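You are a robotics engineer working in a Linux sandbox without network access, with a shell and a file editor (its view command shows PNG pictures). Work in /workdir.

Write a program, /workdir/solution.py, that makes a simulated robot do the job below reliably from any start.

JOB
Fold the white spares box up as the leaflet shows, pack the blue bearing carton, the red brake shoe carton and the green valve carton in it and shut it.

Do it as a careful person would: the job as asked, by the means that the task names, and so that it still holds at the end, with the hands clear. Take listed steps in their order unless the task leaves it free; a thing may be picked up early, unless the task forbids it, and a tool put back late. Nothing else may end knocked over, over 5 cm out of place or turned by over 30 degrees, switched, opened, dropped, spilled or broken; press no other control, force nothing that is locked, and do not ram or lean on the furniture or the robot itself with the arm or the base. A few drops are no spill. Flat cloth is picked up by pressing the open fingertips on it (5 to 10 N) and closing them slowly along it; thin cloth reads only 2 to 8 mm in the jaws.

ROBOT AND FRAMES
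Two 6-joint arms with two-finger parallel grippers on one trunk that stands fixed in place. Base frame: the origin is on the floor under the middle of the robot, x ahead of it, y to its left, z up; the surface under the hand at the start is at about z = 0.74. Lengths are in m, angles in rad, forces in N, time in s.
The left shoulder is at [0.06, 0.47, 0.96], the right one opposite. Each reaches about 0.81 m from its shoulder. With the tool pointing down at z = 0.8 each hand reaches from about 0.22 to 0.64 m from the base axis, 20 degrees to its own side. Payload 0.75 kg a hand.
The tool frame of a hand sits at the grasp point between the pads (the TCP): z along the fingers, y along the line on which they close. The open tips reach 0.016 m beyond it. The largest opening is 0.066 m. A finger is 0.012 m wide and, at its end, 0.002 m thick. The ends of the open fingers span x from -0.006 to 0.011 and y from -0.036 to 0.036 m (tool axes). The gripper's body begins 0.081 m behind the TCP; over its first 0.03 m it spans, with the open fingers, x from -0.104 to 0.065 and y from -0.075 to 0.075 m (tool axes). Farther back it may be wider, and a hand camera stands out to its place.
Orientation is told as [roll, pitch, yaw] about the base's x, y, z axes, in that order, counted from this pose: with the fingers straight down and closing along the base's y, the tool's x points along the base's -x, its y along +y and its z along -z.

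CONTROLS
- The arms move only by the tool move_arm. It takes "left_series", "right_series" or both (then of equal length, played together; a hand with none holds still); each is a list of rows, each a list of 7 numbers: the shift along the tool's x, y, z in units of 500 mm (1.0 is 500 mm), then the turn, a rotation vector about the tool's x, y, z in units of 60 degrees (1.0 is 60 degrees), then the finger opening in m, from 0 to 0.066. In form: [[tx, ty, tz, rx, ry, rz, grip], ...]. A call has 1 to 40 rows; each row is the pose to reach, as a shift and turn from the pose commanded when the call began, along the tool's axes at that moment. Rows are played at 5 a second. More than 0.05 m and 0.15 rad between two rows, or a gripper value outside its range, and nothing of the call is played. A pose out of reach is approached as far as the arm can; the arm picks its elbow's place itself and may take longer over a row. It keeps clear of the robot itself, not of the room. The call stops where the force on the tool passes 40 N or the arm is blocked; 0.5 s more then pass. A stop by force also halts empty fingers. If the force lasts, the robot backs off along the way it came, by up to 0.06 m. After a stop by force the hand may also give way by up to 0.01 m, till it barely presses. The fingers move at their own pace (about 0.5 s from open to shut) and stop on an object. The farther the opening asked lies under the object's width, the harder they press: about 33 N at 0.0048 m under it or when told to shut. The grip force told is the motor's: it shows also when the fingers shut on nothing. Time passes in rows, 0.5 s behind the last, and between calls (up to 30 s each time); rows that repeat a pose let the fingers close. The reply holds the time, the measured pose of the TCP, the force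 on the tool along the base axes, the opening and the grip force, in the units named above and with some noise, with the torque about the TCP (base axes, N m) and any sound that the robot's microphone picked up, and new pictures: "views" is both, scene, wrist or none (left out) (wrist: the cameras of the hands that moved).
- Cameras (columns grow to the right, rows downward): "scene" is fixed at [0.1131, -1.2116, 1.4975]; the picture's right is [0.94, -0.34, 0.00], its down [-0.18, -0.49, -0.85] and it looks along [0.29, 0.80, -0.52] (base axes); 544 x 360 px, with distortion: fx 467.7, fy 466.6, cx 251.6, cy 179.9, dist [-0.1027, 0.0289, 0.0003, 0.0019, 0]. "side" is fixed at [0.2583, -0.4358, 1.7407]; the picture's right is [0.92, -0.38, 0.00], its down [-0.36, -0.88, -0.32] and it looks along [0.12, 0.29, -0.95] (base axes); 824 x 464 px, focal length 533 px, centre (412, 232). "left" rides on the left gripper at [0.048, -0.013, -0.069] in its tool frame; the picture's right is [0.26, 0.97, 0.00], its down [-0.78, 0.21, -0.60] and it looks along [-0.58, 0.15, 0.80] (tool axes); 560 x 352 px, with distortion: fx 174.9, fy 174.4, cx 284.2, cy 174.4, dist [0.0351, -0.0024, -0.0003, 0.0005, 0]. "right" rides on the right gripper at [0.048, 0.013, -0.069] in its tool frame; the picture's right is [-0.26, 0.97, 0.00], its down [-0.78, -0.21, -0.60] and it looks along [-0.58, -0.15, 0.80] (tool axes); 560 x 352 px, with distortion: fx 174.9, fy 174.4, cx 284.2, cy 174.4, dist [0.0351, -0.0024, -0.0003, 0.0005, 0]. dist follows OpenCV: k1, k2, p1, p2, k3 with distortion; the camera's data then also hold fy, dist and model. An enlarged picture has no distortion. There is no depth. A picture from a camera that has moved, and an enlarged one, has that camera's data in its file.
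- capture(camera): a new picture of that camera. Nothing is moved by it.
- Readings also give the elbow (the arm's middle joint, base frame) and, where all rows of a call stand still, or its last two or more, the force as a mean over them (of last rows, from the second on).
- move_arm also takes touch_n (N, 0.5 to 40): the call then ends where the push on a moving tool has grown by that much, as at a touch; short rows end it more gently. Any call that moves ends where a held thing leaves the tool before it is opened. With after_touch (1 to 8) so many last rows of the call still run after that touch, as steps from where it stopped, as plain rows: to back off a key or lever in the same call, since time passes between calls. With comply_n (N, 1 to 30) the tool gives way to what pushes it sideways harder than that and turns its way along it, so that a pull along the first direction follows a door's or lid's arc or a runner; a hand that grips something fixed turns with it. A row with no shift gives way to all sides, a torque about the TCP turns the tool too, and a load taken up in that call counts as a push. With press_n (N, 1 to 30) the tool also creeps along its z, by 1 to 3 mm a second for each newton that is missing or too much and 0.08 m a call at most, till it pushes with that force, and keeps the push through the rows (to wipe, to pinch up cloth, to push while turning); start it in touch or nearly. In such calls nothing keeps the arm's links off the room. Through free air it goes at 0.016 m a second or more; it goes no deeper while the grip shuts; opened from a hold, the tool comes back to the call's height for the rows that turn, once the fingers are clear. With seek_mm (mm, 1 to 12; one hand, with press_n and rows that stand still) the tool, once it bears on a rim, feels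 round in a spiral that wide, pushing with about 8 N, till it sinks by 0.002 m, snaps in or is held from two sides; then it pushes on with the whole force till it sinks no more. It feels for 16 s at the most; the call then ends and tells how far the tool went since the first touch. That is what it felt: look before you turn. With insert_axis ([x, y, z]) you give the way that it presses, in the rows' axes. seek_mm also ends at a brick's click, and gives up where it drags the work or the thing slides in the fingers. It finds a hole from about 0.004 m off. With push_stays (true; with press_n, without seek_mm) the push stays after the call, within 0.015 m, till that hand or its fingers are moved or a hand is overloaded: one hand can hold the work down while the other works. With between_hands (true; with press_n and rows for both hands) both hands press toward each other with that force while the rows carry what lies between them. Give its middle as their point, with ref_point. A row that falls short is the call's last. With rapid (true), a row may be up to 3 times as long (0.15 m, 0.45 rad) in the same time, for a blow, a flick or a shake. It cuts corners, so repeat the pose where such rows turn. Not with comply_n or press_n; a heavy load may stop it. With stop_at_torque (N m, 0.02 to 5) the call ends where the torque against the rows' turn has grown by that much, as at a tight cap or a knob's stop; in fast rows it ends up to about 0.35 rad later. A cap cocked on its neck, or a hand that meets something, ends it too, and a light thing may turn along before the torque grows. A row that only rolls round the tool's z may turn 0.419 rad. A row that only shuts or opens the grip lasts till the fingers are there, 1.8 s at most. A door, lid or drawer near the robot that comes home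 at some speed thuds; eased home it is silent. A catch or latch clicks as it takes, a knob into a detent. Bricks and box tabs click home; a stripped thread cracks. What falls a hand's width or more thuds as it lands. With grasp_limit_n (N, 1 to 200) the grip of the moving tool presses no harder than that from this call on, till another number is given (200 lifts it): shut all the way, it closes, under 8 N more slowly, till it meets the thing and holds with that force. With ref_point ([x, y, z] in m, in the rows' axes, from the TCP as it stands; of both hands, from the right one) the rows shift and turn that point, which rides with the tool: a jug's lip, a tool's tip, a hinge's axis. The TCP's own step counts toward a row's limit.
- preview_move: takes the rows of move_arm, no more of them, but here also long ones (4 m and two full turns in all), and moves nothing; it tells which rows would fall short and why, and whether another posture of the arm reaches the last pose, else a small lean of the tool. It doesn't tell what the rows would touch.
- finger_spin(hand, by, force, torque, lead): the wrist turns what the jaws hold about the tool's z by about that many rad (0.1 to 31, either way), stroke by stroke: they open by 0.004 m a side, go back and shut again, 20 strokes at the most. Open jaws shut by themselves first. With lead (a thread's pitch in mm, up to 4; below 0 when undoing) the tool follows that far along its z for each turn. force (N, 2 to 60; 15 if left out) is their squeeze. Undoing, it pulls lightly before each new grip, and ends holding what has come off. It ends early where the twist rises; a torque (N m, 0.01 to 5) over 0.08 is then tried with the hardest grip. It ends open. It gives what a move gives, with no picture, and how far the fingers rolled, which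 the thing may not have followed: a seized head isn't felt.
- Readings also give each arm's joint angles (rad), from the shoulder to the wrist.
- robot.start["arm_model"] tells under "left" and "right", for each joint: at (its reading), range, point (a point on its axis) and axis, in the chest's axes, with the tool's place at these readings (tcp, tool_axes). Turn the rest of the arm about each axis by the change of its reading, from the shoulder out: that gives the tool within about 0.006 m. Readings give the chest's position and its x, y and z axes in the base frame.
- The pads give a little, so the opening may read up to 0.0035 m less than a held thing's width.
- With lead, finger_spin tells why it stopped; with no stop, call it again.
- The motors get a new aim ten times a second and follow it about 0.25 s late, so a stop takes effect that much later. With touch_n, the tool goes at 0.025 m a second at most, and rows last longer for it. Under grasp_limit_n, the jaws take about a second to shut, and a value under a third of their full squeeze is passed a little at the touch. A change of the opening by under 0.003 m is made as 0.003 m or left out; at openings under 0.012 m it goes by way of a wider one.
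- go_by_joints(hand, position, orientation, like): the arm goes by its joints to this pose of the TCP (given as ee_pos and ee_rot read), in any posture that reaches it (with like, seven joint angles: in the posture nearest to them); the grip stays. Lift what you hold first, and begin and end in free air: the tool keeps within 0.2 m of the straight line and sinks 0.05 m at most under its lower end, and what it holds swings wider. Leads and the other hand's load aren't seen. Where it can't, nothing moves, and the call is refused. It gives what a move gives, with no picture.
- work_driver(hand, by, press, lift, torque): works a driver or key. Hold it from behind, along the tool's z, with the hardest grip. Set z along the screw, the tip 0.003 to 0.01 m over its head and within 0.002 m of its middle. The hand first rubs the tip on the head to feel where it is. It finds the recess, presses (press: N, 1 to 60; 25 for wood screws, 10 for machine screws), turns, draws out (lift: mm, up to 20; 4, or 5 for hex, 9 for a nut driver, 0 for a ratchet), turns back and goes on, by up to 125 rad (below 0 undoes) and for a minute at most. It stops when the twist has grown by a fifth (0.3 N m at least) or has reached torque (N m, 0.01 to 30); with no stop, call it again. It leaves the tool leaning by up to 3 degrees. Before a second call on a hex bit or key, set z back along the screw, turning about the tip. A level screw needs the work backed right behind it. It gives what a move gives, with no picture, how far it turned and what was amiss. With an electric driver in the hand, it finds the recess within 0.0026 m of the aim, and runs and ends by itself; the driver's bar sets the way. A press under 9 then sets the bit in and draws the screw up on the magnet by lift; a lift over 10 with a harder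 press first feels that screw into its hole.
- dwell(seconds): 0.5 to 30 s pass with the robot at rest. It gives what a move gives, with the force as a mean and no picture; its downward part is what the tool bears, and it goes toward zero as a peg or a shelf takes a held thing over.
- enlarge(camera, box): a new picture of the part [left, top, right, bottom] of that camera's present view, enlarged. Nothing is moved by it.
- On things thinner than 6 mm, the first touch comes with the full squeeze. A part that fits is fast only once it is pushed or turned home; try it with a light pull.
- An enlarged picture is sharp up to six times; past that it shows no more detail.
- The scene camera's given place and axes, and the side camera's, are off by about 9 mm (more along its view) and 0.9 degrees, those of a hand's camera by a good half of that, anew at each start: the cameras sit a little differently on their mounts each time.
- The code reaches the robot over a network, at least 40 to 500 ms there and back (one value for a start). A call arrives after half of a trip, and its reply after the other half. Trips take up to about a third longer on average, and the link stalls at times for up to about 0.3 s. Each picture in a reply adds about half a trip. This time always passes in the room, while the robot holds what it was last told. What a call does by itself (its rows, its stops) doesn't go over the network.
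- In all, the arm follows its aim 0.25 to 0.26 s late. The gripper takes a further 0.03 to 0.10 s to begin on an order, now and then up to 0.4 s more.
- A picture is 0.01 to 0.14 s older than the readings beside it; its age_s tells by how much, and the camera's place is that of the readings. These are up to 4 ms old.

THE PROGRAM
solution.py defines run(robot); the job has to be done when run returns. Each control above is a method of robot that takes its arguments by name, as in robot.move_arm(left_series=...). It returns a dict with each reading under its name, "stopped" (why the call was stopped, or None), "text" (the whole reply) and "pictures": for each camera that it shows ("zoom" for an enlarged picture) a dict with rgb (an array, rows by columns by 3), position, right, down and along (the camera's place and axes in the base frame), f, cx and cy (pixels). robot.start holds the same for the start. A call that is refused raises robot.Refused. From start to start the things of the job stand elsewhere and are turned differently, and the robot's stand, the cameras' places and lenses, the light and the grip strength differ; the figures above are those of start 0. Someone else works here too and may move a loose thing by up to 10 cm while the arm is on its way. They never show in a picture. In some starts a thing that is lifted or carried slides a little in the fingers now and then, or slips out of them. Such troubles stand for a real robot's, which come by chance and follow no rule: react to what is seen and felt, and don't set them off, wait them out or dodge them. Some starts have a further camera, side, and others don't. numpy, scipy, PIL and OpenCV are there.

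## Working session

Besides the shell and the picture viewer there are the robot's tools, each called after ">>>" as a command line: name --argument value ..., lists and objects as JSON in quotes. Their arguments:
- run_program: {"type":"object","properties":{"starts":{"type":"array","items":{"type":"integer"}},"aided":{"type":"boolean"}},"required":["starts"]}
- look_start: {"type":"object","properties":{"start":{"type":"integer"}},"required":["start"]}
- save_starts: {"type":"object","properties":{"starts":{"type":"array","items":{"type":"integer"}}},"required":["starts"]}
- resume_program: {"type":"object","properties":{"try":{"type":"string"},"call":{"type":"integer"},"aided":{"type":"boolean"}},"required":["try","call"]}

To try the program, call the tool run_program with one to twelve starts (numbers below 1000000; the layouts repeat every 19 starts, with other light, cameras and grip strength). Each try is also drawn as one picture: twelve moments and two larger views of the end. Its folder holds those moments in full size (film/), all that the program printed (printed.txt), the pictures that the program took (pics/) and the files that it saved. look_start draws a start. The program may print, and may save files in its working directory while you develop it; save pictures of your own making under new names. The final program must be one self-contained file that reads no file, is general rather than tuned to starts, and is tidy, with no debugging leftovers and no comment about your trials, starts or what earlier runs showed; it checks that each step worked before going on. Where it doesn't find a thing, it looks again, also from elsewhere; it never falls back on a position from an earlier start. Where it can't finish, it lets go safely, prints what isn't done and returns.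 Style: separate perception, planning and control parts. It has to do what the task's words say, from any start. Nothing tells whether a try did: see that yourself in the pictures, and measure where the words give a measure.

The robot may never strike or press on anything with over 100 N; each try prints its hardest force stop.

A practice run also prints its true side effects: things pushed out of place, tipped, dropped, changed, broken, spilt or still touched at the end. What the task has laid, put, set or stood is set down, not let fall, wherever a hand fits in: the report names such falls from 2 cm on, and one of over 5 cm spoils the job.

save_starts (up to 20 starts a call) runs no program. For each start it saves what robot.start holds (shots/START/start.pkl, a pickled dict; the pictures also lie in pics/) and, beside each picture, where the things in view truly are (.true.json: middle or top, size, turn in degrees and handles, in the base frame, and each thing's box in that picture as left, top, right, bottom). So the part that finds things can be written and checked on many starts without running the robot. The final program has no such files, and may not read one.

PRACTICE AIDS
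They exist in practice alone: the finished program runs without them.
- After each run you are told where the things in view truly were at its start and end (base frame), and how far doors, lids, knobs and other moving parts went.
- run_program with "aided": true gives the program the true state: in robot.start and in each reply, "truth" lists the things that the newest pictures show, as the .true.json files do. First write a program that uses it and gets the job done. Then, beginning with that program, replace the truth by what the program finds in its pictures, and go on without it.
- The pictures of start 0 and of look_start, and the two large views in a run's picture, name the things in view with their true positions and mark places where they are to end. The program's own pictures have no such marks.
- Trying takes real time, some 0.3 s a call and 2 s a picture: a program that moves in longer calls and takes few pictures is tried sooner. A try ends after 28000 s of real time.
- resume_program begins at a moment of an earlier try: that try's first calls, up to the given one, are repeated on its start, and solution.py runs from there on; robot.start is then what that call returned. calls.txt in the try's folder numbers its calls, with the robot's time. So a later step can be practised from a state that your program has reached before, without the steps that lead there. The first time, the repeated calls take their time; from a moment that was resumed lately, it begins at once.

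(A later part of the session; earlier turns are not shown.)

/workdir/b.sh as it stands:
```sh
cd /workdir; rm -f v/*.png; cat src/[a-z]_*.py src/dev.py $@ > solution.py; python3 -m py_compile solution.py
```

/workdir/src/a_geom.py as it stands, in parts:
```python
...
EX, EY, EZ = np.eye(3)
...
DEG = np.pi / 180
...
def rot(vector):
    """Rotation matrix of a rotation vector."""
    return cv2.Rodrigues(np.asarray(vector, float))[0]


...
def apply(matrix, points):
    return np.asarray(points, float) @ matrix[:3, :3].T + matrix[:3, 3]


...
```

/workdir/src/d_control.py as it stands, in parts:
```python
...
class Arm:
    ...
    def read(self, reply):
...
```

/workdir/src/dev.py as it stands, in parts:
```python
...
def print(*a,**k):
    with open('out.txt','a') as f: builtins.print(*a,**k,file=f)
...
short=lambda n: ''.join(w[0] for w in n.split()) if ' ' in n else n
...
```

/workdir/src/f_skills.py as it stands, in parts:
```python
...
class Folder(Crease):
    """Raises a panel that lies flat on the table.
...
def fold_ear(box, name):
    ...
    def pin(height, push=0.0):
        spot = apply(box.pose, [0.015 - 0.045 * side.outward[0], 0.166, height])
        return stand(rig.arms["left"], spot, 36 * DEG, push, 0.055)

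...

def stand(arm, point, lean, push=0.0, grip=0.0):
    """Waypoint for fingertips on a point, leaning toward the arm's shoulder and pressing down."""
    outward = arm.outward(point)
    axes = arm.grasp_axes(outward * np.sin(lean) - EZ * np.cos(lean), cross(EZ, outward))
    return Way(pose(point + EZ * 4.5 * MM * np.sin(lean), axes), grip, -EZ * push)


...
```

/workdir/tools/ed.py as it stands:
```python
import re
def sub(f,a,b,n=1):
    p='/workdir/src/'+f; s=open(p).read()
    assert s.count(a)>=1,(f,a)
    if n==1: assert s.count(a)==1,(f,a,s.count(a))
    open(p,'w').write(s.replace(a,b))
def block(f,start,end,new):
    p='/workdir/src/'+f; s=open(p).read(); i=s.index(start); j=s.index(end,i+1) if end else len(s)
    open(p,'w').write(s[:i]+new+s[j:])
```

>>> run_program --starts '[4]' --aided true

```text
start 4: the program ran to its end; ended at 17 s after 33 calls; force stops 0; side effects: none; picture: runs/053_start4/film.png
truly, at the start (base frame, m): white spares box middle [0.382, -0.072, 0.741], turned -168.0 degrees; blue bearing carton middle [0.297, 0.164, 0.749], turned 71.0 degrees; white spares box inside top [0.382, -0.073, 0.743], turned -168.0 degrees; red brake shoe carton middle [0.452, 0.236, 0.749], turned 125.0 degrees; green valve carton middle [0.654, 0.217, 0.749], turned 50.0 degrees; white spares box right side middle [0.257, -0.099, 0.741], turned to 0.0 degrees (shut 90.0, open 0.0); white spares box back wall middle [0.405, -0.177, 0.741], turned to -0.0 degrees (shut 90.0, open 0.0); white spares box front wall middle [0.359, 0.034, 0.741], turned to -0.0 degrees (shut 90.0, open 0.0); white spares box right back ear middle [0.28, -0.204, 0.741], turned to 0.0 degrees (shut 90.0, open 0.0); white spares box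 right front ear middle [0.234, 0.006, 0.741], turned to -0.0 degrees (shut 90.0, open 0.0); white spares box wall top middle [0.352, 0.063, 0.741], turned to -0.0 degrees (shut 90.0, open 0.0); white spares box left side middle [0.507, -0.044, 0.741], turned to 0.0 degrees (shut 90.0, open 0.0); white spares box inner wall middle [0.346, 0.092, 0.741], turned to -0.0 degrees (shut 90.0, open 0.0); grey hip guide middle [0.335, 0.372, 0.781], turned -90.0 degrees; white spares box left back ear middle [0.53, -0.149, 0.741], turned to 0.0 degrees (shut 90.0, open 0.0); white spares box lid middle [0.427, -0.278, 0.741], turned to 0.0 degrees (shut 90.0, open 0.0)
truly, at the end (base frame, m): white spares box middle [0.382, -0.072, 0.741], turned -168.0 degrees; blue bearing carton middle [0.297, 0.164, 0.749], turned 71.0 degrees; white spares box inside top [0.382, -0.073, 0.743], turned -168.0 degrees; red brake shoe carton middle [0.452, 0.236, 0.749], turned 125.0 degrees; green valve carton middle [0.654, 0.217, 0.749], turned 50.0 degrees; white spares box left side middle [0.507, -0.044, 0.741], turned to 0.0 degrees (shut 90.0, open 0.0); white spares box left front ear middle [0.484, 0.061, 0.741], turned to -0.0 degrees (shut 90.0, open 0.0); white spares box right back ear middle [0.28, -0.204, 0.741], turned to 0.0 degrees (shut 90.0, open 0.0); white spares box right side middle [0.257, -0.099, 0.741], turned to 0.0 degrees (shut 90.0, open 0.0); white spares box left back ear middle [0.53, -0.149, 0.741], turned to 0.0 degrees (shut 90.0, open 0.0); white spares box front wall middle [0.359, 0.034, 0.741], turned to -0.0 degrees (shut 90.0, open 0.0); white spares box back wall middle [0.405, -0.177, 0.741], turned to -0.0 degrees (shut 90.0, open 0.0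); white spares box wall top middle [0.352, 0.063, 0.741], turned to -0.0 degrees (shut 90.0, open 0.0); white spares box inner wall middle [0.346, 0.092, 0.741], turned to -0.0 degrees (shut 90.0, open 0.0); white spares box right lid wing middle [0.313, -0.307, 0.741], turned to 0.0 degrees (shut 90.0, open 0.0); white spares box right front ear middle [0.234, 0.006, 0.741], turned to -0.0 degrees (shut 90.0, open 0.0)
truly, parts that move: white spares box right side turns from 90 (shut) to 0 (open) degrees: 0 at the start, 0 to 0 on the way, 0 at the end; white spares box back wall turns from 90 (shut) to 0 (open) degrees: -0 at the start, -0 to -0 on the way, -0 at the end; white spares box front wall turns from 90 (shut) to 0 (open) degrees: -0 at the start, -0 to -0 on the way, -0 at the end; white spares box right back ear turns from 90 (shut) to 0 (open) degrees: 0 at the start, 0 to 0 on the way, 0 at the end; white spares box right front ear turns from 90 (shut) to 0 (open) degrees: -0 at the start, -0 to -0 on the way, -0 at the end; white spares box wall top turns from 90 (shut) to 0 (open) degrees: -0 at the start, -0 to -0 on the way, -0 at the end; white spares box left side turns from 90 (shut) to 0 (open) degrees: 0 at the start, 0 to 0 on the way, 0 at the end; white spares box inner wall turns from 90 (shut) to 0 (open) degrees: -0 at the start, -0 to -0 on the way, -0 at the end
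(0.06, 0.166, 36, 0, 15) True True [ 0.96  0.95  1.07 -0.    0.6  -0.01] [(-10, 60, 'meet the'), (0, 56, 'meet the'), (15, 32, 'meet the'), (35, 40, 'meet the'), (60, 84, 'meet the'), (90, 88, 'meet the'), (150, 99)]
(0.066, 0.17, 42, 0, 15) True True [ 0.94  0.9   1.22 -0.01  0.4   0.01] [(-10, 76, 'meet the'), (0, 72, 'meet the'), (15, 64, 'meet the'), (35, 99), (60, 100, 'meet the'), (90, 99), (150, 99)]
(0.066, 0.17, 36, -20, 15) True True [ 0.87  0.99  0.99  0.39  0.71 -0.67] [(-10, 99), (0, 84, 'meet the'), (15, 84, 'meet the'), (35, 76, 'meet the'), (60, 99), (90, 99), (150, 99)]
(0.066, 0.17, 40, -30, 15) True True [ 0.83  1.    1.    0.61  0.74 -1.02] [(-10, 99), (0, 99), (15, 99), (35, 99), (60, 99), (90, 99), (150, 99)]
```

```bash
cd /workdir && cat > /tmp/e.py <<'E'
exec(open('/workdir/tools/ed.py').read())
sub('f_skills.py','''        spot = apply(box.pose, [0.015 - 0.045 * side.outward[0], 0.166, height])
        return stand(rig.arms["left"], spot, 36 * DEG, push, 0.055)''','''        x, swing = (0.062, -20 * DEG) if name.startswith("near") else (-0.03, 0.0)
        return stand(rig.arms["left"], apply(box.pose, [x, 0.168, height]), 36 * DEG, push, 0.055, swing)''')
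sub('f_skills.py','''def stand(arm, point, lean, push=0.0, grip=0.0):
    """Waypoint for fingertips on a point, leaning toward the arm's shoulder and pressing down."""
    outward = arm.outward(point)''','''def stand(arm, point, lean, push=0.0, grip=0.0, swing=0.0):
    """Waypoint for fingertips that press down on a point and lean toward the arm's shoulder, or `swing` beside it."""
    outward = rot(EZ * swing) @ arm.outward(point)''')
E
python3 /tmp/e.py; cat > src/x.py <<'E'
_bite=Folder.bite; _dice=np.random.default_rng()
def bite(s,*a):
    if type(s) is Folder:
        s.LEVEL=_dice.choice([-1.2,-2.4,-3.8])*DEG; s.BITE_N=int(_dice.choice([8,12,18])); s.PIN=(0,-int(_dice.choice([16,22])))
        print(s.rig.n,' BITE',short(s.name),'%.0f %.1f'%(s.angle/DEG,s.LEVEL/DEG),s.BITE_N,-s.PIN[1])
    _bite(s,*a)
Folder.bite=bite
E
python3 tools/mock.py 0 1 3 && sh b.sh src/x.py
```

```text
The box is folded, packed and shut.
0 mock ok 734 254
The box is folded, packed and shut.
1 mock ok 726 249
The box is folded, packed and shut.
3 mock ok 723 249
```

>>> run_program --starts '[19,21,23,27,28,29,31,32,33,34,35,36]' --aided true

```text
start 19: the program ran to its end; ended at 1133 s after 573 calls; force stops 1, the hardest at 40 N; side effects: none; picture: runs/054_start19/film.png
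truly, at the start (base frame, m): white spares box middle [0.474, -0.168, 0.741], turned 163.0 degrees; blue bearing carton middle [0.361, 0.139, 0.749], turned 21.0 degrees; white spares box inside top [0.474, -0.17, 0.743], turned 163.0 degrees; red brake shoe carton middle [0.565, 0.133, 0.749], turned 143.0 degrees; green valve carton middle [0.342, 0.055, 0.749], turned 156.0 degrees; grey hip guide middle [0.385, 0.272, 0.781], turned -90.0 degrees; white spares box right front ear middle [0.383, -0.027, 0.741], turned to -0.0 degrees (shut 90.0, open 0.0); white spares box right back ear middle [0.32, -0.233, 0.741], turned to 0.0 degrees (shut 90.0, open 0.0); white spares box right side middle [0.352, -0.13, 0.741], turned to 0.0 degrees (shut 90.0, open 0.0); green foam cell middle [0.36, 0.345, 0.768], turned -88.0 degrees; grey hip guide middle [0.53, 0.272, 0.781], turned -90.0 degrees; white spares box inner wall middle [0.523, -0.008, 0.741], turned to -0.0 degrees (shut 90.0, open 0.0); yellow foam cell middle [0.443, 0.345, 0.762], turned -88.0 degrees; white spares box back wall middle [0.442, -0.271, 0.741], turned to -0.0 degrees (shut 90.0, open 0.0); white spares box right lid wing middle [0.299, -0.338, 0.741], turned to 0.0 degrees (shut 90.0, open 0.0); white spares box wall top middle [0.515, -0.036, 0.741], turned to -0.0 degrees (shut 90.0, open 0.0)
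truly, at the end (base frame, m): white spares box middle [0.388, -0.081, 0.741], turned -168.0 degrees; blue bearing carton middle [0.353, -0.061, 0.752], turned -79.0 degrees; white spares box inside top [0.389, -0.083, 0.743], turned -168.0 degrees; red brake shoe carton middle [0.419, -0.058, 0.752], turned 102.0 degrees; green valve carton middle [0.375, -0.125, 0.752], turned 101.0 degrees; grey hip guide middle [0.385, 0.272, 0.781], turned -90.0 degrees; white spares box back wall middle [0.405, -0.162, 0.768], turned to 87.8 degrees (shut 90.0, open 0.0); white spares box lid middle [0.39, -0.088, 0.791], turned to 94.7 degrees (shut 90.0, open 0.0); white spares box right back ear middle [0.333, -0.173, 0.768], turned to 89.5 degrees (shut 90.0, open 0.0); green foam cell middle [0.36, 0.345, 0.768], turned -88.0 degrees; white spares box left back ear middle [0.475, -0.143, 0.768], turned to 89.9 degrees (shut 90.0, open 0.0); white spares box right lid wing middle [0.294, -0.105, 0.771], turned to 88.1 degrees (shut 90.0, open 0.0); white spares box right side middle [0.289, -0.102, 0.768], turned to 89.7 degrees (shut 90.0, open 0.0); yellow foam cell middle [0.443, 0.345, 0.762], turned -88.0 degrees; white spares box left lid wing middle [0.485, -0.066, 0.771], turned to 88.1 degrees (shut 90.0, open 0.0); white spares box wall top middle [0.372, -0.004, 0.795], turned to 78.9 degrees (shut 90.0, open 0.0)
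truly, parts that move: white spares box right front ear turns from 90 (shut) to 0 (open) degrees: -0 at the start, -17.4 to 153.4 on the way, 89.6 at the end; white spares box right back ear turns from 90 (shut) to 0 (open) degrees: 0 at the start, -17.7 to 153.2 on the way, 89.5 at the end; white spares box right side turns from 90 (shut) to 0 (open) degrees: 0 at the start, 0 to 144 on the way, 89.7 at the end; white spares box inner wall turns from 90 (shut) to 0 (open) degrees: -0 at the start, -0 to 135.6 on the way, 100.1 at the end; white spares box back wall turns from 90 (shut) to 0 (open) degrees: -0 at the start, -0.4 to 90.5 on the way, 87.8 at the end; white spares box right lid wing turns from 90 (shut) to 0 (open) degrees: 0 at the start, 0 to 146.1 on the way, 88.1 at the end; white spares box wall top turns from 90 (shut) to 0 (open) degrees: -0 at the start, -0.3 to 81.5 on the way, 78.9 at the end; white spares box front wall turns from 90 (shut) to 0 (open) degrees: -0 at the start, -0.9 to 90.6 on the way, 89.6 at the end

start 21: the program ran to its end; ended at 1418 s after 682 calls; force stops 2, the hardest at 40 N; side effects: none; picture: runs/054_start21/film.png
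truly, at the start (base frame, m): white spares box middle [0.447, -0.09, 0.741], turned -178.0 degrees; blue bearing carton middle [0.384, 0.256, 0.749], turned 119.0 degrees; white spares box inside top [0.447, -0.092, 0.743], turned -178.0 degrees; red brake shoe carton middle [0.655, 0.27, 0.749], turned -70.0 degrees; green valve carton middle [0.486, 0.228, 0.749], turned -70.0 degrees; grey hip guide middle [0.335, 0.372, 0.781], turned -90.0 degrees; grey hip guide middle [0.48, 0.372, 0.781], turned -90.0 degrees; yellow foam cell middle [0.393, 0.445, 0.762], turned -88.0 degrees; green foam cell middle [0.31, 0.445, 0.768], turned -88.0 degrees; green foam cell middle [0.476, 0.445, 0.768], turned -87.0 degrees; orange knee pommel middle [0.587, 0.355, 0.782], turned -90.0 degrees; white spares box inner wall middle [0.44, 0.077, 0.741], turned to -0.0 degrees (shut 90.0, open 0.0); white spares box wall top middle [0.441, 0.048, 0.741], turned to -0.0 degrees (shut 90.0, open 0.0); white spares box right side middle [0.319, -0.095, 0.741], turned to 0.0 degrees (shut 90.0, open 0.0); green foam cell middle [0.559, 0.445, 0.768], turned -87.0 degrees; white spares box right back ear middle [0.323, -0.203, 0.741], turned to 0.0 degrees (shut 90.0, open 0.0)
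truly, at the end (base frame, m): white spares box middle [0.389, -0.085, 0.741], turned -168.0 degrees; blue bearing carton middle [0.352, -0.061, 0.752], turned 101.0 degrees; white spares box inside top [0.389, -0.086, 0.743], turned -168.0 degrees; red brake shoe carton middle [0.415, -0.058, 0.752], turned -79.0 degrees; green valve carton middle [0.374, -0.129, 0.752], turned -79.0 degrees; grey hip guide middle [0.335, 0.372, 0.781], turned -90.0 degrees; white spares box back wall middle [0.406, -0.166, 0.768], turned to 87.8 degrees (shut 90.0, open 0.0); white spares box lid middle [0.39, -0.091, 0.791], turned to 94.6 degrees (shut 90.0, open 0.0); white spares box right back ear middle [0.334, -0.176, 0.768], turned to 89.8 degrees (shut 90.0, open 0.0); white spares box left back ear middle [0.476, -0.147, 0.768], turned to 90.1 degrees (shut 90.0, open 0.0); white spares box right lid wing middle [0.294, -0.109, 0.771], turned to 88.1 degrees (shut 90.0, open 0.0); white spares box right side middle [0.29, -0.105, 0.768], turned to 89.7 degrees (shut 90.0, open 0.0); green foam cell middle [0.31, 0.445, 0.768], turned -88.0 degrees; white spares box left lid wing middle [0.486, -0.069, 0.771], turned to 88.1 degrees (shut 90.0, open 0.0); white spares box wall top middle [0.373, -0.008, 0.795], turned to 77.9 degrees (shut 90.0, open 0.0); grey hip guide middle [0.48, 0.372, 0.781], turned -90.0 degrees
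truly, parts that move: white spares box inner wall turns from 90 (shut) to 0 (open) degrees: -0 at the start, -0.8 to 123.6 on the way, 101.1 at the end; white spares box wall top turns from 90 (shut) to 0 (open) degrees: -0 at the start, -0.3 to 79.8 on the way, 77.9 at the end; white spares box right side turns from 90 (shut) to 0 (open) degrees: 0 at the start, 0 to 140.4 on the way, 89.7 at the end; white spares box right back ear turns from 90 (shut) to 0 (open) degrees: 0 at the start, -9.2 to 153.6 on the way, 89.8 at the end; white spares box back wall turns from 90 (shut) to 0 (open) degrees: -0 at the start, -0.6 to 90.5 on the way, 87.8 at the end; white spares box right lid wing turns from 90 (shut) to 0 (open) degrees: 0 at the start, 0 to 146.4 on the way, 88.1 at the end; white spares box right front ear turns from 90 (shut) to 0 (open) degrees: -0 at the start, -9 to 153.5 on the way, 89.6 at the end; white spares box lid turns from 90 (shut) to 0 (open) degrees: 0 at the start, -0.3 to 94.6 on the way, 94.6 at the end

start 23: the program ran to its end; ended at 1177 s after 543 calls; force stops 0; side effects: none; picture: runs/054_start23/film.png
truly, at the start (base frame, m): white spares box middle [0.382, -0.072, 0.741], turned -168.0 degrees; blue bearing carton middle [0.297, 0.164, 0.749], turned 71.0 degrees; white spares box inside top [0.382, -0.073, 0.743], turned -168.0 degrees; red brake shoe carton middle [0.452, 0.236, 0.749], turned 125.0 degrees; green valve carton middle [0.654, 0.217, 0.749], turned 50.0 degrees; grey hip guide middle [0.335, 0.372, 0.781], turned -90.0 degrees; white spares box right front ear middle [0.234, 0.006, 0.741], turned to -0.0 degrees (shut 90.0, open 0.0); white spares box right side middle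 [0.257, -0.099, 0.741], turned to 0.0 degrees (shut 90.0, open 0.0); white spares box front wall middle [0.359, 0.034, 0.741], turned to -0.0 degrees (shut 90.0, open 0.0); white spares box wall top middle [0.352, 0.063, 0.741], turned to -0.0 degrees (shut 90.0, open 0.0); white spares box inner wall middle [0.346, 0.092, 0.741], turned to -0.0 degrees (shut 90.0, open 0.0); grey hip guide middle [0.48, 0.372, 0.781], turned -90.0 degrees; white spares box right back ear middle [0.28, -0.204, 0.741], turned to 0.0 degrees (shut 90.0, open 0.0); green foam cell middle [0.31, 0.445, 0.768], turned -88.0 degrees; yellow foam cell middle [0.393, 0.445, 0.762], turned -88.0 degrees; white spares box back wall middle [0.405, -0.177, 0.741], turned to -0.0 degrees (shut 90.0, open 0.0)
truly, at the end (base frame, m): white spares box middle [0.385, -0.081, 0.741], turned -168.0 degrees; blue bearing carton middle [0.349, -0.059, 0.752], turned 102.0 degrees; white spares box inside top [0.385, -0.083, 0.743], turned -168.0 degrees; red brake shoe carton middle [0.414, -0.06, 0.752], turned 102.0 degrees; green valve carton middle [0.37, -0.122, 0.752], turned 102.0 degrees; grey hip guide middle [0.335, 0.372, 0.781], turned -90.0 degrees; white spares box back wall middle [0.402, -0.162, 0.768], turned to 87.8 degrees (shut 90.0, open 0.0); white spares box lid middle [0.386, -0.088, 0.791], turned to 94.6 degrees (shut 90.0, open 0.0); white spares box right back ear middle [0.331, -0.173, 0.768], turned to 89.5 degrees (shut 90.0, open 0.0); white spares box left back ear middle [0.472, -0.143, 0.768], turned to 89.5 degrees (shut 90.0, open 0.0); white spares box right lid wing middle [0.29, -0.106, 0.771], turned to 88.1 degrees (shut 90.0, open 0.0); white spares box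 right side middle [0.285, -0.102, 0.768], turned to 89.7 degrees (shut 90.0, open 0.0); green foam cell middle [0.31, 0.445, 0.768], turned -88.0 degrees; white spares box left lid wing middle [0.481, -0.065, 0.771], turned to 88.1 degrees (shut 90.0, open 0.0); grey hip guide middle [0.48, 0.372, 0.781], turned -90.0 degrees; white spares box wall top middle [0.368, -0.004, 0.795], turned to 79.7 degrees (shut 90.0, open 0.0)
truly, parts that move: white spares box right front ear turns from 90 (shut) to 0 (open) degrees: -0 at the start, -14.7 to 153.3 on the way, 89.6 at the end; white spares box right side turns from 90 (shut) to 0 (open) degrees: 0 at the start, 0 to 143.1 on the way, 89.7 at the end; white spares box front wall turns from 90 (shut) to 0 (open) degrees: -0 at the start, -1.4 to 90.8 on the way, 89.6 at the end; white spares box wall top turns from 90 (shut) to 0 (open) degrees: -0 at the start, -0.2 to 82.9 on the way, 79.7 at the end; white spares box inner wall turns from 90 (shut) to 0 (open) degrees: -0 at the start, -0 to 137 on the way, 99.4 at the end; white spares box right back ear turns from 90 (shut) to 0 (open) degrees: 0 at the start, -14.9 to 154.1 on the way, 89.5 at the end; white spares box back wall turns from 90 (shut) to 0 (open) degrees: -0 at the start, -0.4 to 90.5 on the way, 87.8 at the end; white spares box right lid wing turns from 90 (shut) to 0 (open) degrees: 0 at the start, 0 to 146.9 on the way, 88.1 at the end

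start 27: the program ran to its end; ended at 1175 s after 598 calls; force stops 3, the hardest at 40 N; side effects: none; picture: runs/054_start27/film.png
truly, at the start (base frame, m): white spares box middle [0.379, -0.065, 0.741], turned 176.0 degrees; blue bearing carton middle [0.342, 0.287, 0.749], turned -153.0 degrees; white spares box inside top [0.378, -0.066, 0.743], turned 176.0 degrees; red brake shoe carton middle [0.615, 0.103, 0.749], turned 151.0 degrees; green valve carton middle [0.647, 0.198, 0.749], turned -63.0 degrees; white spares box back wall middle [0.371, -0.173, 0.741], turned to -0.0 degrees (shut 90.0, open 0.0); white spares box right side middle [0.251, -0.056, 0.741], turned to 0.0 degrees (shut 90.0, open 0.0); white spares box right back ear middle [0.243, -0.163, 0.741], turned to 0.0 degrees (shut 90.0, open 0.0); grey hip guide middle [0.335, 0.372, 0.781], turned -90.0 degrees; white spares box front wall middle [0.386, 0.043, 0.741], turned to -0.0 degrees (shut 90.0, open 0.0); white spares box lid middle [0.364, -0.275, 0.741], turned to 0.0 degrees (shut 90.0, open 0.0); white spares box left side middle [0.506, -0.073, 0.741], turned to 0.0 degrees (shut 90.0, open 0.0); white spares box right front ear middle [0.258, 0.052, 0.741], turned to -0.0 degrees (shut 90.0, open 0.0); white spares box inner wall middle [0.39, 0.103, 0.741], turned to -0.0 degrees (shut 90.0, open 0.0); white spares box left back ear middle [0.499, -0.181, 0.741], turned to 0.0 degrees (shut 90.0, open 0.0); white spares box right lid wing middle [0.247, -0.271, 0.741], turned to 0.0 degrees (shut 90.0, open 0.0)
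truly, at the end (base frame, m): white spares box middle [0.383, -0.087, 0.741], turned -168.0 degrees; blue bearing carton middle [0.345, -0.064, 0.752], turned 102.0 degrees; white spares box inside top [0.384, -0.088, 0.743], turned -168.0 degrees; red brake shoe carton middle [0.412, -0.062, 0.752], turned 102.0 degrees; green valve carton middle [0.367, -0.129, 0.752], turned -79.0 degrees; grey hip guide middle [0.335, 0.372, 0.781], turned -90.0 degrees; white spares box lid middle [0.385, -0.094, 0.795], turned to 92.1 degrees (shut 90.0, open 0.0); white spares box back wall middle [0.4, -0.168, 0.768], turned to 87.6 degrees (shut 90.0, open 0.0); white spares box right back ear middle [0.328, -0.178, 0.768], turned to 89.5 degrees (shut 90.0, open 0.0); white spares box left back ear middle [0.47, -0.149, 0.768], turned to 89.5 degrees (shut 90.0, open 0.0); white spares box right lid wing middle [0.288, -0.11, 0.775], turned to 88.0 degrees (shut 90.0, open 0.0); white spares box right side middle [0.284, -0.107, 0.768], turned to 89.7 degrees (shut 90.0, open 0.0); green foam cell middle [0.31, 0.445, 0.768], turned -88.0 degrees; white spares box left lid wing middle [0.48, -0.071, 0.775], turned to 88.0 degrees (shut 90.0, open 0.0); white spares box wall top middle [0.368, -0.01, 0.795], turned to 79.2 degrees (shut 90.0, open 0.0); grey hip guide middle [0.48, 0.372, 0.781], turned -90.0 degrees
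truly, parts that move: white spares box back wall turns from 90 (shut) to 0 (open) degrees: -0 at the start, -0.6 to 90.5 on the way, 87.6 at the end; white spares box right side turns from 90 (shut) to 0 (open) degrees: 0 at the start, 0 to 144.4 on the way, 89.7 at the end; white spares box right back ear turns from 90 (shut) to 0 (open) degrees: 0 at the start, -18.6 to 153.7 on the way, 89.5 at the end; white spares box front wall turns from 90 (shut) to 0 (open) degrees: -0 at the start, -2.2 to 91.4 on the way, 89.6 at the end; white spares box lid turns from 90 (shut) to 0 (open) degrees: 0 at the start, -0.4 to 94.5 on the way, 92.1 at the end; white spares box left side turns from 90 (shut) to 0 (open) degrees: 0 at the start, 0 to 142.2 on the way, 88.8 at the end; white spares box right front ear turns from 90 (shut) to 0 (open) degrees: -0 at the start, -18.4 to 153.9 on the way, 89.6 at the end; white spares box inner wall turns from 90 (shut) to 0 (open) degrees: -0 at the start, -0 to 136.4 on the way, 99.9 at the end

start 28: the program ran to its end; ended at 392 s after 213 calls; force stops 1, the hardest at 40 N; side effects: none; picture: runs/054_start28/film.png
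truly, at the start (base frame, m): white spares box middle [0.42, -0.123, 0.741], turned 168.0 degrees; blue bearing carton middle [0.577, 0.089, 0.749], turned 13.0 degrees; white spares box inside top [0.419, -0.125, 0.743], turned 168.0 degrees; red brake shoe carton middle [0.442, 0.21, 0.749], turned 23.0 degrees; green valve carton middle [0.593, 0.209, 0.749], turned -141.0 degrees; white spares box right side middle [0.294, -0.097, 0.741], turned to 0.0 degrees (shut 90.0, open 0.0); white spares box right front ear middle [0.317, 0.009, 0.741], turned to -0.0 degrees (shut 90.0, open 0.0); white spares box front wall middle [0.442, -0.017, 0.741], turned to -0.0 degrees (shut 90.0, open 0.0); white spares box right back ear middle [0.272, -0.202, 0.741], turned to 0.0 degrees (shut 90.0, open 0.0); white spares box back wall middle [0.397, -0.229, 0.741], turned to -0.0 degrees (shut 90.0, open 0.0); white spares box wall top middle [0.448, 0.012, 0.741], turned to -0.0 degrees (shut 90.0, open 0.0); white spares box inner wall middle [0.454, 0.041, 0.741], turned to -0.0 degrees (shut 90.0, open 0.0); white spares box left side middle [0.545, -0.15, 0.741], turned to 0.0 degrees (shut 90.0, open 0.0); grey hip guide middle [0.335, 0.372, 0.781], turned -90.0 degrees; white spares box right lid wing middle [0.26, -0.309, 0.741], turned to 0.0 degrees (shut 90.0, open 0.0); white spares box left front ear middle [0.567, -0.044, 0.741], turned to -0.0 degrees (shut 90.0, open 0.0)
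truly, at the end (base frame, m): white spares box middle [0.424, -0.229, 0.742], turned 179.0 degrees; blue bearing carton middle [0.577, 0.089, 0.749], turned 13.0 degrees; white spares box inside top [0.424, -0.23, 0.743], turned 179.0 degrees; red brake shoe carton middle [0.442, 0.21, 0.749], turned 23.0 degrees; green valve carton middle [0.593, 0.209, 0.749], turned -141.0 degrees; white spares box back wall middle [0.421, -0.337, 0.742], turned to -0.0 degrees (shut 90.0, open 0.0); white spares box lid middle [0.419, -0.44, 0.742], turned to -0.0 degrees (shut 90.0, open 0.0); white spares box right back ear middle [0.295, -0.333, 0.75], turned to 0.5 degrees (shut 90.0, open 0.0); grey hip guide middle [0.335, 0.372, 0.781], turned -90.0 degrees; white spares box right lid wing middle [0.302, -0.441, 0.742], turned to 0.2 degrees (shut 90.0, open 0.0); white spares box left back ear middle [0.549, -0.339, 0.742], turned to 0.2 degrees (shut 90.0, open 0.0); white spares box left lid wing middle [0.537, -0.446, 0.742], turned to 0.2 degrees (shut 90.0, open 0.0); white spares box right side middle [0.297, -0.226, 0.75], turned to 18.4 degrees (shut 90.0, open 0.0); white spares box lid flap middle [0.417, -0.538, 0.741], turned to 0.0 degrees (shut 90.0, open 0.0); white spares box left side middle [0.552, -0.231, 0.742], turned to 0.2 degrees (shut 90.0, open 0.0); green foam cell middle [0.31, 0.445, 0.768], turned -88.0 degrees
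truly, parts that move: white spares box right side turns from 90 (shut) to 0 (open) degrees: 0 at the start, 0 to 18.8 on the way, 18.4 at the end; white spares box right front ear turns from 90 (shut) to 0 (open) degrees: -0 at the start, -0 to 0.5 on the way, 0.4 at the end; white spares box front wall turns from 90 (shut) to 0 (open) degrees: -0 at the start, -0 to 0.4 on the way, 0.3 at the end; white spares box right back ear turns from 90 (shut) to 0 (open) degrees: 0 at the start, 0 to 0.5 on the way, 0.5 at the end; white spares box back wall turns from 90 (shut) to 0 (open) degrees: -0 at the start, -0 to 0.2 on the way, -0 at the end; white spares box wall top turns from 90 (shut) to 0 (open) degrees: -0 at the start, -0.1 to -0 on the way, -0 at the end; white spares box inner wall turns from 90 (shut) to 0 (open) degrees: -0 at the start, -0 to 0.1 on the way, -0 at the end; white spares box left side turns from 90 (shut) to 0 (open) degrees: 0 at the start, 0 to 0.3 on the way, 0.2 at the end

start 29: the program ran to its end; ended at 1316 s after 622 calls; force stops 4, the hardest at 40 N; side effects: none; picture: runs/054_start29/film.png
truly, at the start (base frame, m): white spares box middle [0.429, -0.116, 0.741], turned 162.0 degrees; blue bearing carton middle [0.37, 0.15, 0.749], turned 15.0 degrees; white spares box inside top [0.428, -0.118, 0.743], turned 162.0 degrees; red brake shoe carton middle [0.39, 0.242, 0.749], turned 164.0 degrees; green valve carton middle [0.52, 0.217, 0.749], turned 27.0 degrees; grey hip guide middle [0.335, 0.372, 0.781], turned -90.0 degrees; white spares box right side middle [0.307, -0.076, 0.741], turned to 0.0 degrees (shut 90.0, open 0.0); white spares box right back ear middle [0.273, -0.178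, 0.741], turned to 0.0 degrees (shut 90.0, open 0.0); grey hip guide middle [0.48, 0.372, 0.781], turned -90.0 degrees; white spares box right front ear middle [0.341, 0.026, 0.741], turned to -0.0 degrees (shut 90.0, open 0.0); white spares box inner wall middle [0.481, 0.043, 0.741], turned to -0.0 degrees (shut 90.0, open 0.0); white spares box back wall middle [0.395, -0.219, 0.741], turned to -0.0 degrees (shut 90.0, open 0.0); white spares box wall top middle [0.472, 0.015, 0.741], turned to -0.0 degrees (shut 90.0, open 0.0); white spares box right lid wing middle [0.25, -0.283, 0.741], turned to 0.0 degrees (shut 90.0, open 0.0); orange knee pommel middle [0.587, 0.355, 0.782], turned -90.0 degrees; green foam cell middle [0.31, 0.445, 0.768], turned -88.0 degrees
truly, at the end (base frame, m): white spares box middle [0.383, -0.09, 0.741], turned -168.0 degrees; blue bearing carton middle [0.347, -0.072, 0.752], turned -78.0 degrees; white spares box inside top [0.384, -0.092, 0.743], turned -168.0 degrees; red brake shoe carton middle [0.412, -0.069, 0.752], turned 102.0 degrees; green valve carton middle [0.369, -0.135, 0.752], turned -78.0 degrees; grey hip guide middle [0.335, 0.372, 0.781], turned -90.0 degrees; white spares box back wall middle [0.4, -0.171, 0.768], turned to 87.8 degrees (shut 90.0, open 0.0); white spares box lid middle [0.385, -0.097, 0.791], turned to 94.6 degrees (shut 90.0, open 0.0); white spares box right back ear middle [0.328, -0.181, 0.768], turned to 89.5 degrees (shut 90.0, open 0.0); white spares box left back ear middle [0.47, -0.152, 0.768], turned to 90.1 degrees (shut 90.0, open 0.0); white spares box right lid wing middle [0.289, -0.114, 0.771], turned to 88.1 degrees (shut 90.0, open 0.0); white spares box right side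 middle [0.284, -0.11, 0.768], turned to 89.7 degrees (shut 90.0, open 0.0); green foam cell middle [0.31, 0.445, 0.768], turned -88.0 degrees; white spares box left lid wing middle [0.48, -0.075, 0.771], turned to 88.1 degrees (shut 90.0, open 0.0); white spares box wall top middle [0.368, -0.013, 0.795], turned to 76.9 degrees (shut 90.0, open 0.0); grey hip guide middle [0.48, 0.372, 0.781], turned -90.0 degrees
truly, parts that move: white spares box right side turns from 90 (shut) to 0 (open) degrees: 0 at the start, 0 to 142.5 on the way, 89.7 at the end; white spares box right back ear turns from 90 (shut) to 0 (open) degrees: 0 at the start, -13.5 to 153.6 on the way, 89.5 at the end; white spares box right front ear turns from 90 (shut) to 0 (open) degrees: -0 at the start, -13.3 to 153 on the way, 89.6 at the end; white spares box inner wall turns from 90 (shut) to 0 (open) degrees: -0 at the start, -0 to 137.5 on the way, 102.1 at the end; white spares box back wall turns from 90 (shut) to 0 (open) degrees: -0 at the start, -1.4 to 90.5 on the way, 87.8 at the end; white spares box wall top turns from 90 (shut) to 0 (open) degrees: -0 at the start, -0.9 to 79.9 on the way, 76.9 at the end; white spares box right lid wing turns from 90 (shut) to 0 (open) degrees: 0 at the start, 0 to 145.3 on the way, 88.1 at the end; white spares box lid turns from 90 (shut) to 0 (open) degrees: 0 at the start, -0.5 to 94.6 on the way, 94.6 at the end

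start 31: the program ran to its end; ended at 1166 s after 572 calls; force stops 1, the hardest at 40 N; side effects: none; picture: runs/054_start31/film.png
truly, at the start (base frame, m): white spares box middle [0.399, -0.092, 0.741], turned -170.0 degrees; blue bearing carton middle [0.573, 0.081, 0.749], turned -76.0 degrees; white spares box inside top [0.399, -0.094, 0.743], turned -170.0 degrees; red brake shoe carton middle [0.368, 0.18, 0.749], turned -60.0 degrees; green valve carton middle [0.508, 0.16, 0.749], turned 95.0 degrees; white spares box back wall middle [0.417, -0.199, 0.741], turned to -0.0 degrees (shut 90.0, open 0.0); white spares box right back ear middle [0.291, -0.22, 0.741], turned to 0.0 degrees (shut 90.0, open 0.0); white spares box right side middle [0.273, -0.114, 0.741], turned to 0.0 degrees (shut 90.0, open 0.0); white spares box lid middle [0.435, -0.3, 0.741], turned to 0.0 degrees (shut 90.0, open 0.0); white spares box inner wall middle [0.37, 0.073, 0.741], turned to -0.0 degrees (shut 90.0, open 0.0); white spares box left back ear middle [0.543, -0.176, 0.741], turned to 0.0 degrees (shut 90.0, open 0.0); white spares box left side middle [0.525, -0.07, 0.741], turned to 0.0 degrees (shut 90.0, open 0.0); white spares box front wall middle [0.38, 0.014, 0.741], turned to -0.0 degrees (shut 90.0, open 0.0); white spares box wall top middle [0.375, 0.044, 0.741], turned to -0.0 degrees (shut 90.0, open 0.0); white spares box right lid wing middle [0.32, -0.324, 0.741], turned to 0.0 degrees (shut 90.0, open 0.0); white spares box right front ear middle [0.254, -0.008, 0.741], turned to -0.0 degrees (shut 90.0, open 0.0)
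truly, at the end (base frame, m): white spares box middle [0.379, -0.084, 0.741], turned -169.0 degrees; blue bearing carton middle [0.341, -0.061, 0.752], turned -79.0 degrees; white spares box inside top [0.379, -0.085, 0.743], turned -169.0 degrees; red brake shoe carton middle [0.409, -0.06, 0.752], turned -79.0 degrees; green valve carton middle [0.365, -0.128, 0.752], turned 101.0 degrees; white spares box lid middle [0.38, -0.091, 0.797], turned to 90.9 degrees (shut 90.0, open 0.0); white spares box back wall middle [0.395, -0.165, 0.768], turned to 87.5 degrees (shut 90.0, open 0.0); grey hip guide middle [0.335, 0.372, 0.781], turned -90.0 degrees; white spares box right back ear middle [0.323, -0.175, 0.768], turned to 89.5 degrees (shut 90.0, open 0.0); white spares box left back ear middle [0.465, -0.147, 0.768], turned to 89.5 degrees (shut 90.0, open 0.0); white spares box right lid wing middle [0.283, -0.106, 0.776], turned to 88.0 degrees (shut 90.0, open 0.0); white spares box right side middle [0.279, -0.103, 0.768], turned to 89.7 degrees (shut 90.0, open 0.0); green foam cell middle [0.31, 0.445, 0.768], turned -88.0 degrees; white spares box left lid wing middle [0.475, -0.068, 0.776], turned to 88.0 degrees (shut 90.0, open 0.0); white spares box wall top middle [0.363, -0.007, 0.795], turned to 78.7 degrees (shut 90.0, open 0.0); white spares box left side middle [0.478, -0.064, 0.768], turned to 89.7 degrees (shut 90.0, open 0.0)
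truly, parts that move: white spares box back wall turns from 90 (shut) to 0 (open) degrees: -0 at the start, -0.7 to 90.5 on the way, 87.5 at the end; white spares box right back ear turns from 90 (shut) to 0 (open) degrees: 0 at the start, -18.4 to 153.7 on the way, 89.5 at the end; white spares box right side turns from 90 (shut) to 0 (open) degrees: 0 at the start, 0 to 144.3 on the way, 89.7 at the end; white spares box lid turns from 90 (shut) to 0 (open) degrees: 0 at the start, -0.2 to 93.9 on the way, 90.9 at the end; white spares box inner wall turns from 90 (shut) to 0 (open) degrees: -0 at the start, -0 to 137.1 on the way, 100.4 at the end; white spares box left back ear turns from 90 (shut) to 0 (open) degrees: 0 at the start, -18.5 to 154.8 on the way, 89.5 at the end; white spares box left side turns from 90 (shut) to 0 (open) degrees: 0 at the start, 0 to 144.3 on the way, 89.7 at the end; white spares box front wall turns from 90 (shut) to 0 (open) degrees: -0 at the start, -2.1 to 90.7 on the way, 89.6 at the end

start 32: the program ran to its end; ended at 1312 s after 646 calls; force stops 5, the hardest at 40 N; side effects: none; picture: runs/054_start32/film.png
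truly, at the start (base frame, m): white spares box middle [0.404, -0.007, 0.741], turned 157.0 degrees; blue bearing carton middle [0.299, 0.227, 0.749], turned -175.0 degrees; white spares box inside top [0.403, -0.009, 0.743], turned 157.0 degrees; red brake shoe carton middle [0.319, 0.3, 0.749], turned 16.0 degrees; green valve carton middle [0.569, 0.26, 0.749], turned -44.0 degrees; grey hip guide middle [0.48, 0.422, 0.781], turned -90.0 degrees; grey hip guide middle [0.335, 0.422, 0.781], turned -90.0 degrees; white spares box back wall middle [0.361, -0.107, 0.741], turned to -0.0 degrees (shut 90.0, open 0.0); orange knee pommel middle [0.587, 0.405, 0.782], turned -90.0 degrees; green foam cell middle [0.476, 0.495, 0.768], turned -87.0 degrees; yellow foam cell middle [0.393, 0.495, 0.762], turned -88.0 degrees; white spares box right back ear middle [0.244, -0.055, 0.741], turned to 0.0 degrees (shut 90.0, open 0.0); white spares box right side middle [0.286, 0.044, 0.741], turned to 0.0 degrees (shut 90.0, open 0.0); green foam cell middle [0.559, 0.495, 0.768], turned -87.0 degrees; green foam cell middle [0.31, 0.495, 0.768], turned -88.0 degrees; white spares box lid middle [0.32, -0.201, 0.741], turned to -0.0 degrees (shut 90.0, open 0.0)
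truly, at the end (base frame, m): white spares box middle [0.384, -0.088, 0.741], turned -168.0 degrees; blue bearing carton middle [0.345, -0.065, 0.752], turned 102.0 degrees; white spares box inside top [0.384, -0.09, 0.743], turned -168.0 degrees; red brake shoe carton middle [0.413, -0.064, 0.752], turned -79.0 degrees; green valve carton middle [0.368, -0.133, 0.752], turned -79.0 degrees; white spares box back wall middle [0.4, -0.169, 0.768], turned to 88.1 degrees (shut 90.0, open 0.0); white spares box lid middle [0.385, -0.095, 0.791], turned to 94.3 degrees (shut 90.0, open 0.0); white spares box right back ear middle [0.329, -0.179, 0.768], turned to 89.5 degrees (shut 90.0, open 0.0); white spares box left back ear middle [0.47, -0.15, 0.768], turned to 89.5 degrees (shut 90.0, open 0.0); grey hip guide middle [0.335, 0.422, 0.781], turned -90.0 degrees; white spares box right lid wing middle [0.289, -0.112, 0.771], turned to 88.1 degrees (shut 90.0, open 0.0); white spares box right side middle [0.284, -0.108, 0.768], turned to 89.7 degrees (shut 90.0, open 0.0); white spares box left lid wing middle [0.48, -0.073, 0.771], turned to 88.1 degrees (shut 90.0, open 0.0); white spares box wall top middle [0.368, -0.011, 0.795], turned to 78.0 degrees (shut 90.0, open 0.0); white spares box left side middle [0.483, -0.068, 0.768], turned to 89.7 degrees (shut 90.0, open 0.0); white spares box inner wall middle [0.369, -0.015, 0.77], turned to 101.1 degrees (shut 90.0, open 0.0)
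truly, parts that move: white spares box back wall turns from 90 (shut) to 0 (open) degrees: -0 at the start, -0.8 to 90.5 on the way, 88.1 at the end; white spares box right back ear turns from 90 (shut) to 0 (open) degrees: 0 at the start, -18.6 to 153.7 on the way, 89.5 at the end; white spares box right side turns from 90 (shut) to 0 (open) degrees: 0 at the start, 0 to 144.4 on the way, 89.7 at the end; white spares box lid turns from 90 (shut) to 0 (open) degrees: -0 at the start, -0.8 to 94.4 on the way, 94.3 at the end; white spares box right lid wing turns from 90 (shut) to 0 (open) degrees: 0 at the start, 0 to 144.1 on the way, 88.1 at the end; white spares box right front ear turns from 90 (shut) to 0 (open) degrees: -0 at the start, -18.4 to 153.6 on the way, 89.6 at the end; white spares box lid flap turns from 90 (shut) to 0 (open) degrees: 0 at the start, 0 to 143.5 on the way, 85.5 at the end; white spares box left lid wing turns from 90 (shut) to 0 (open) degrees: 0 at the start, 0 to 146.4 on the way, 88.1 at the end

start 33: the program ran to its end; ended at 1228 s after 617 calls; force stops 1, the hardest at 40 N; side effects: none; picture: runs/054_start33/film.png
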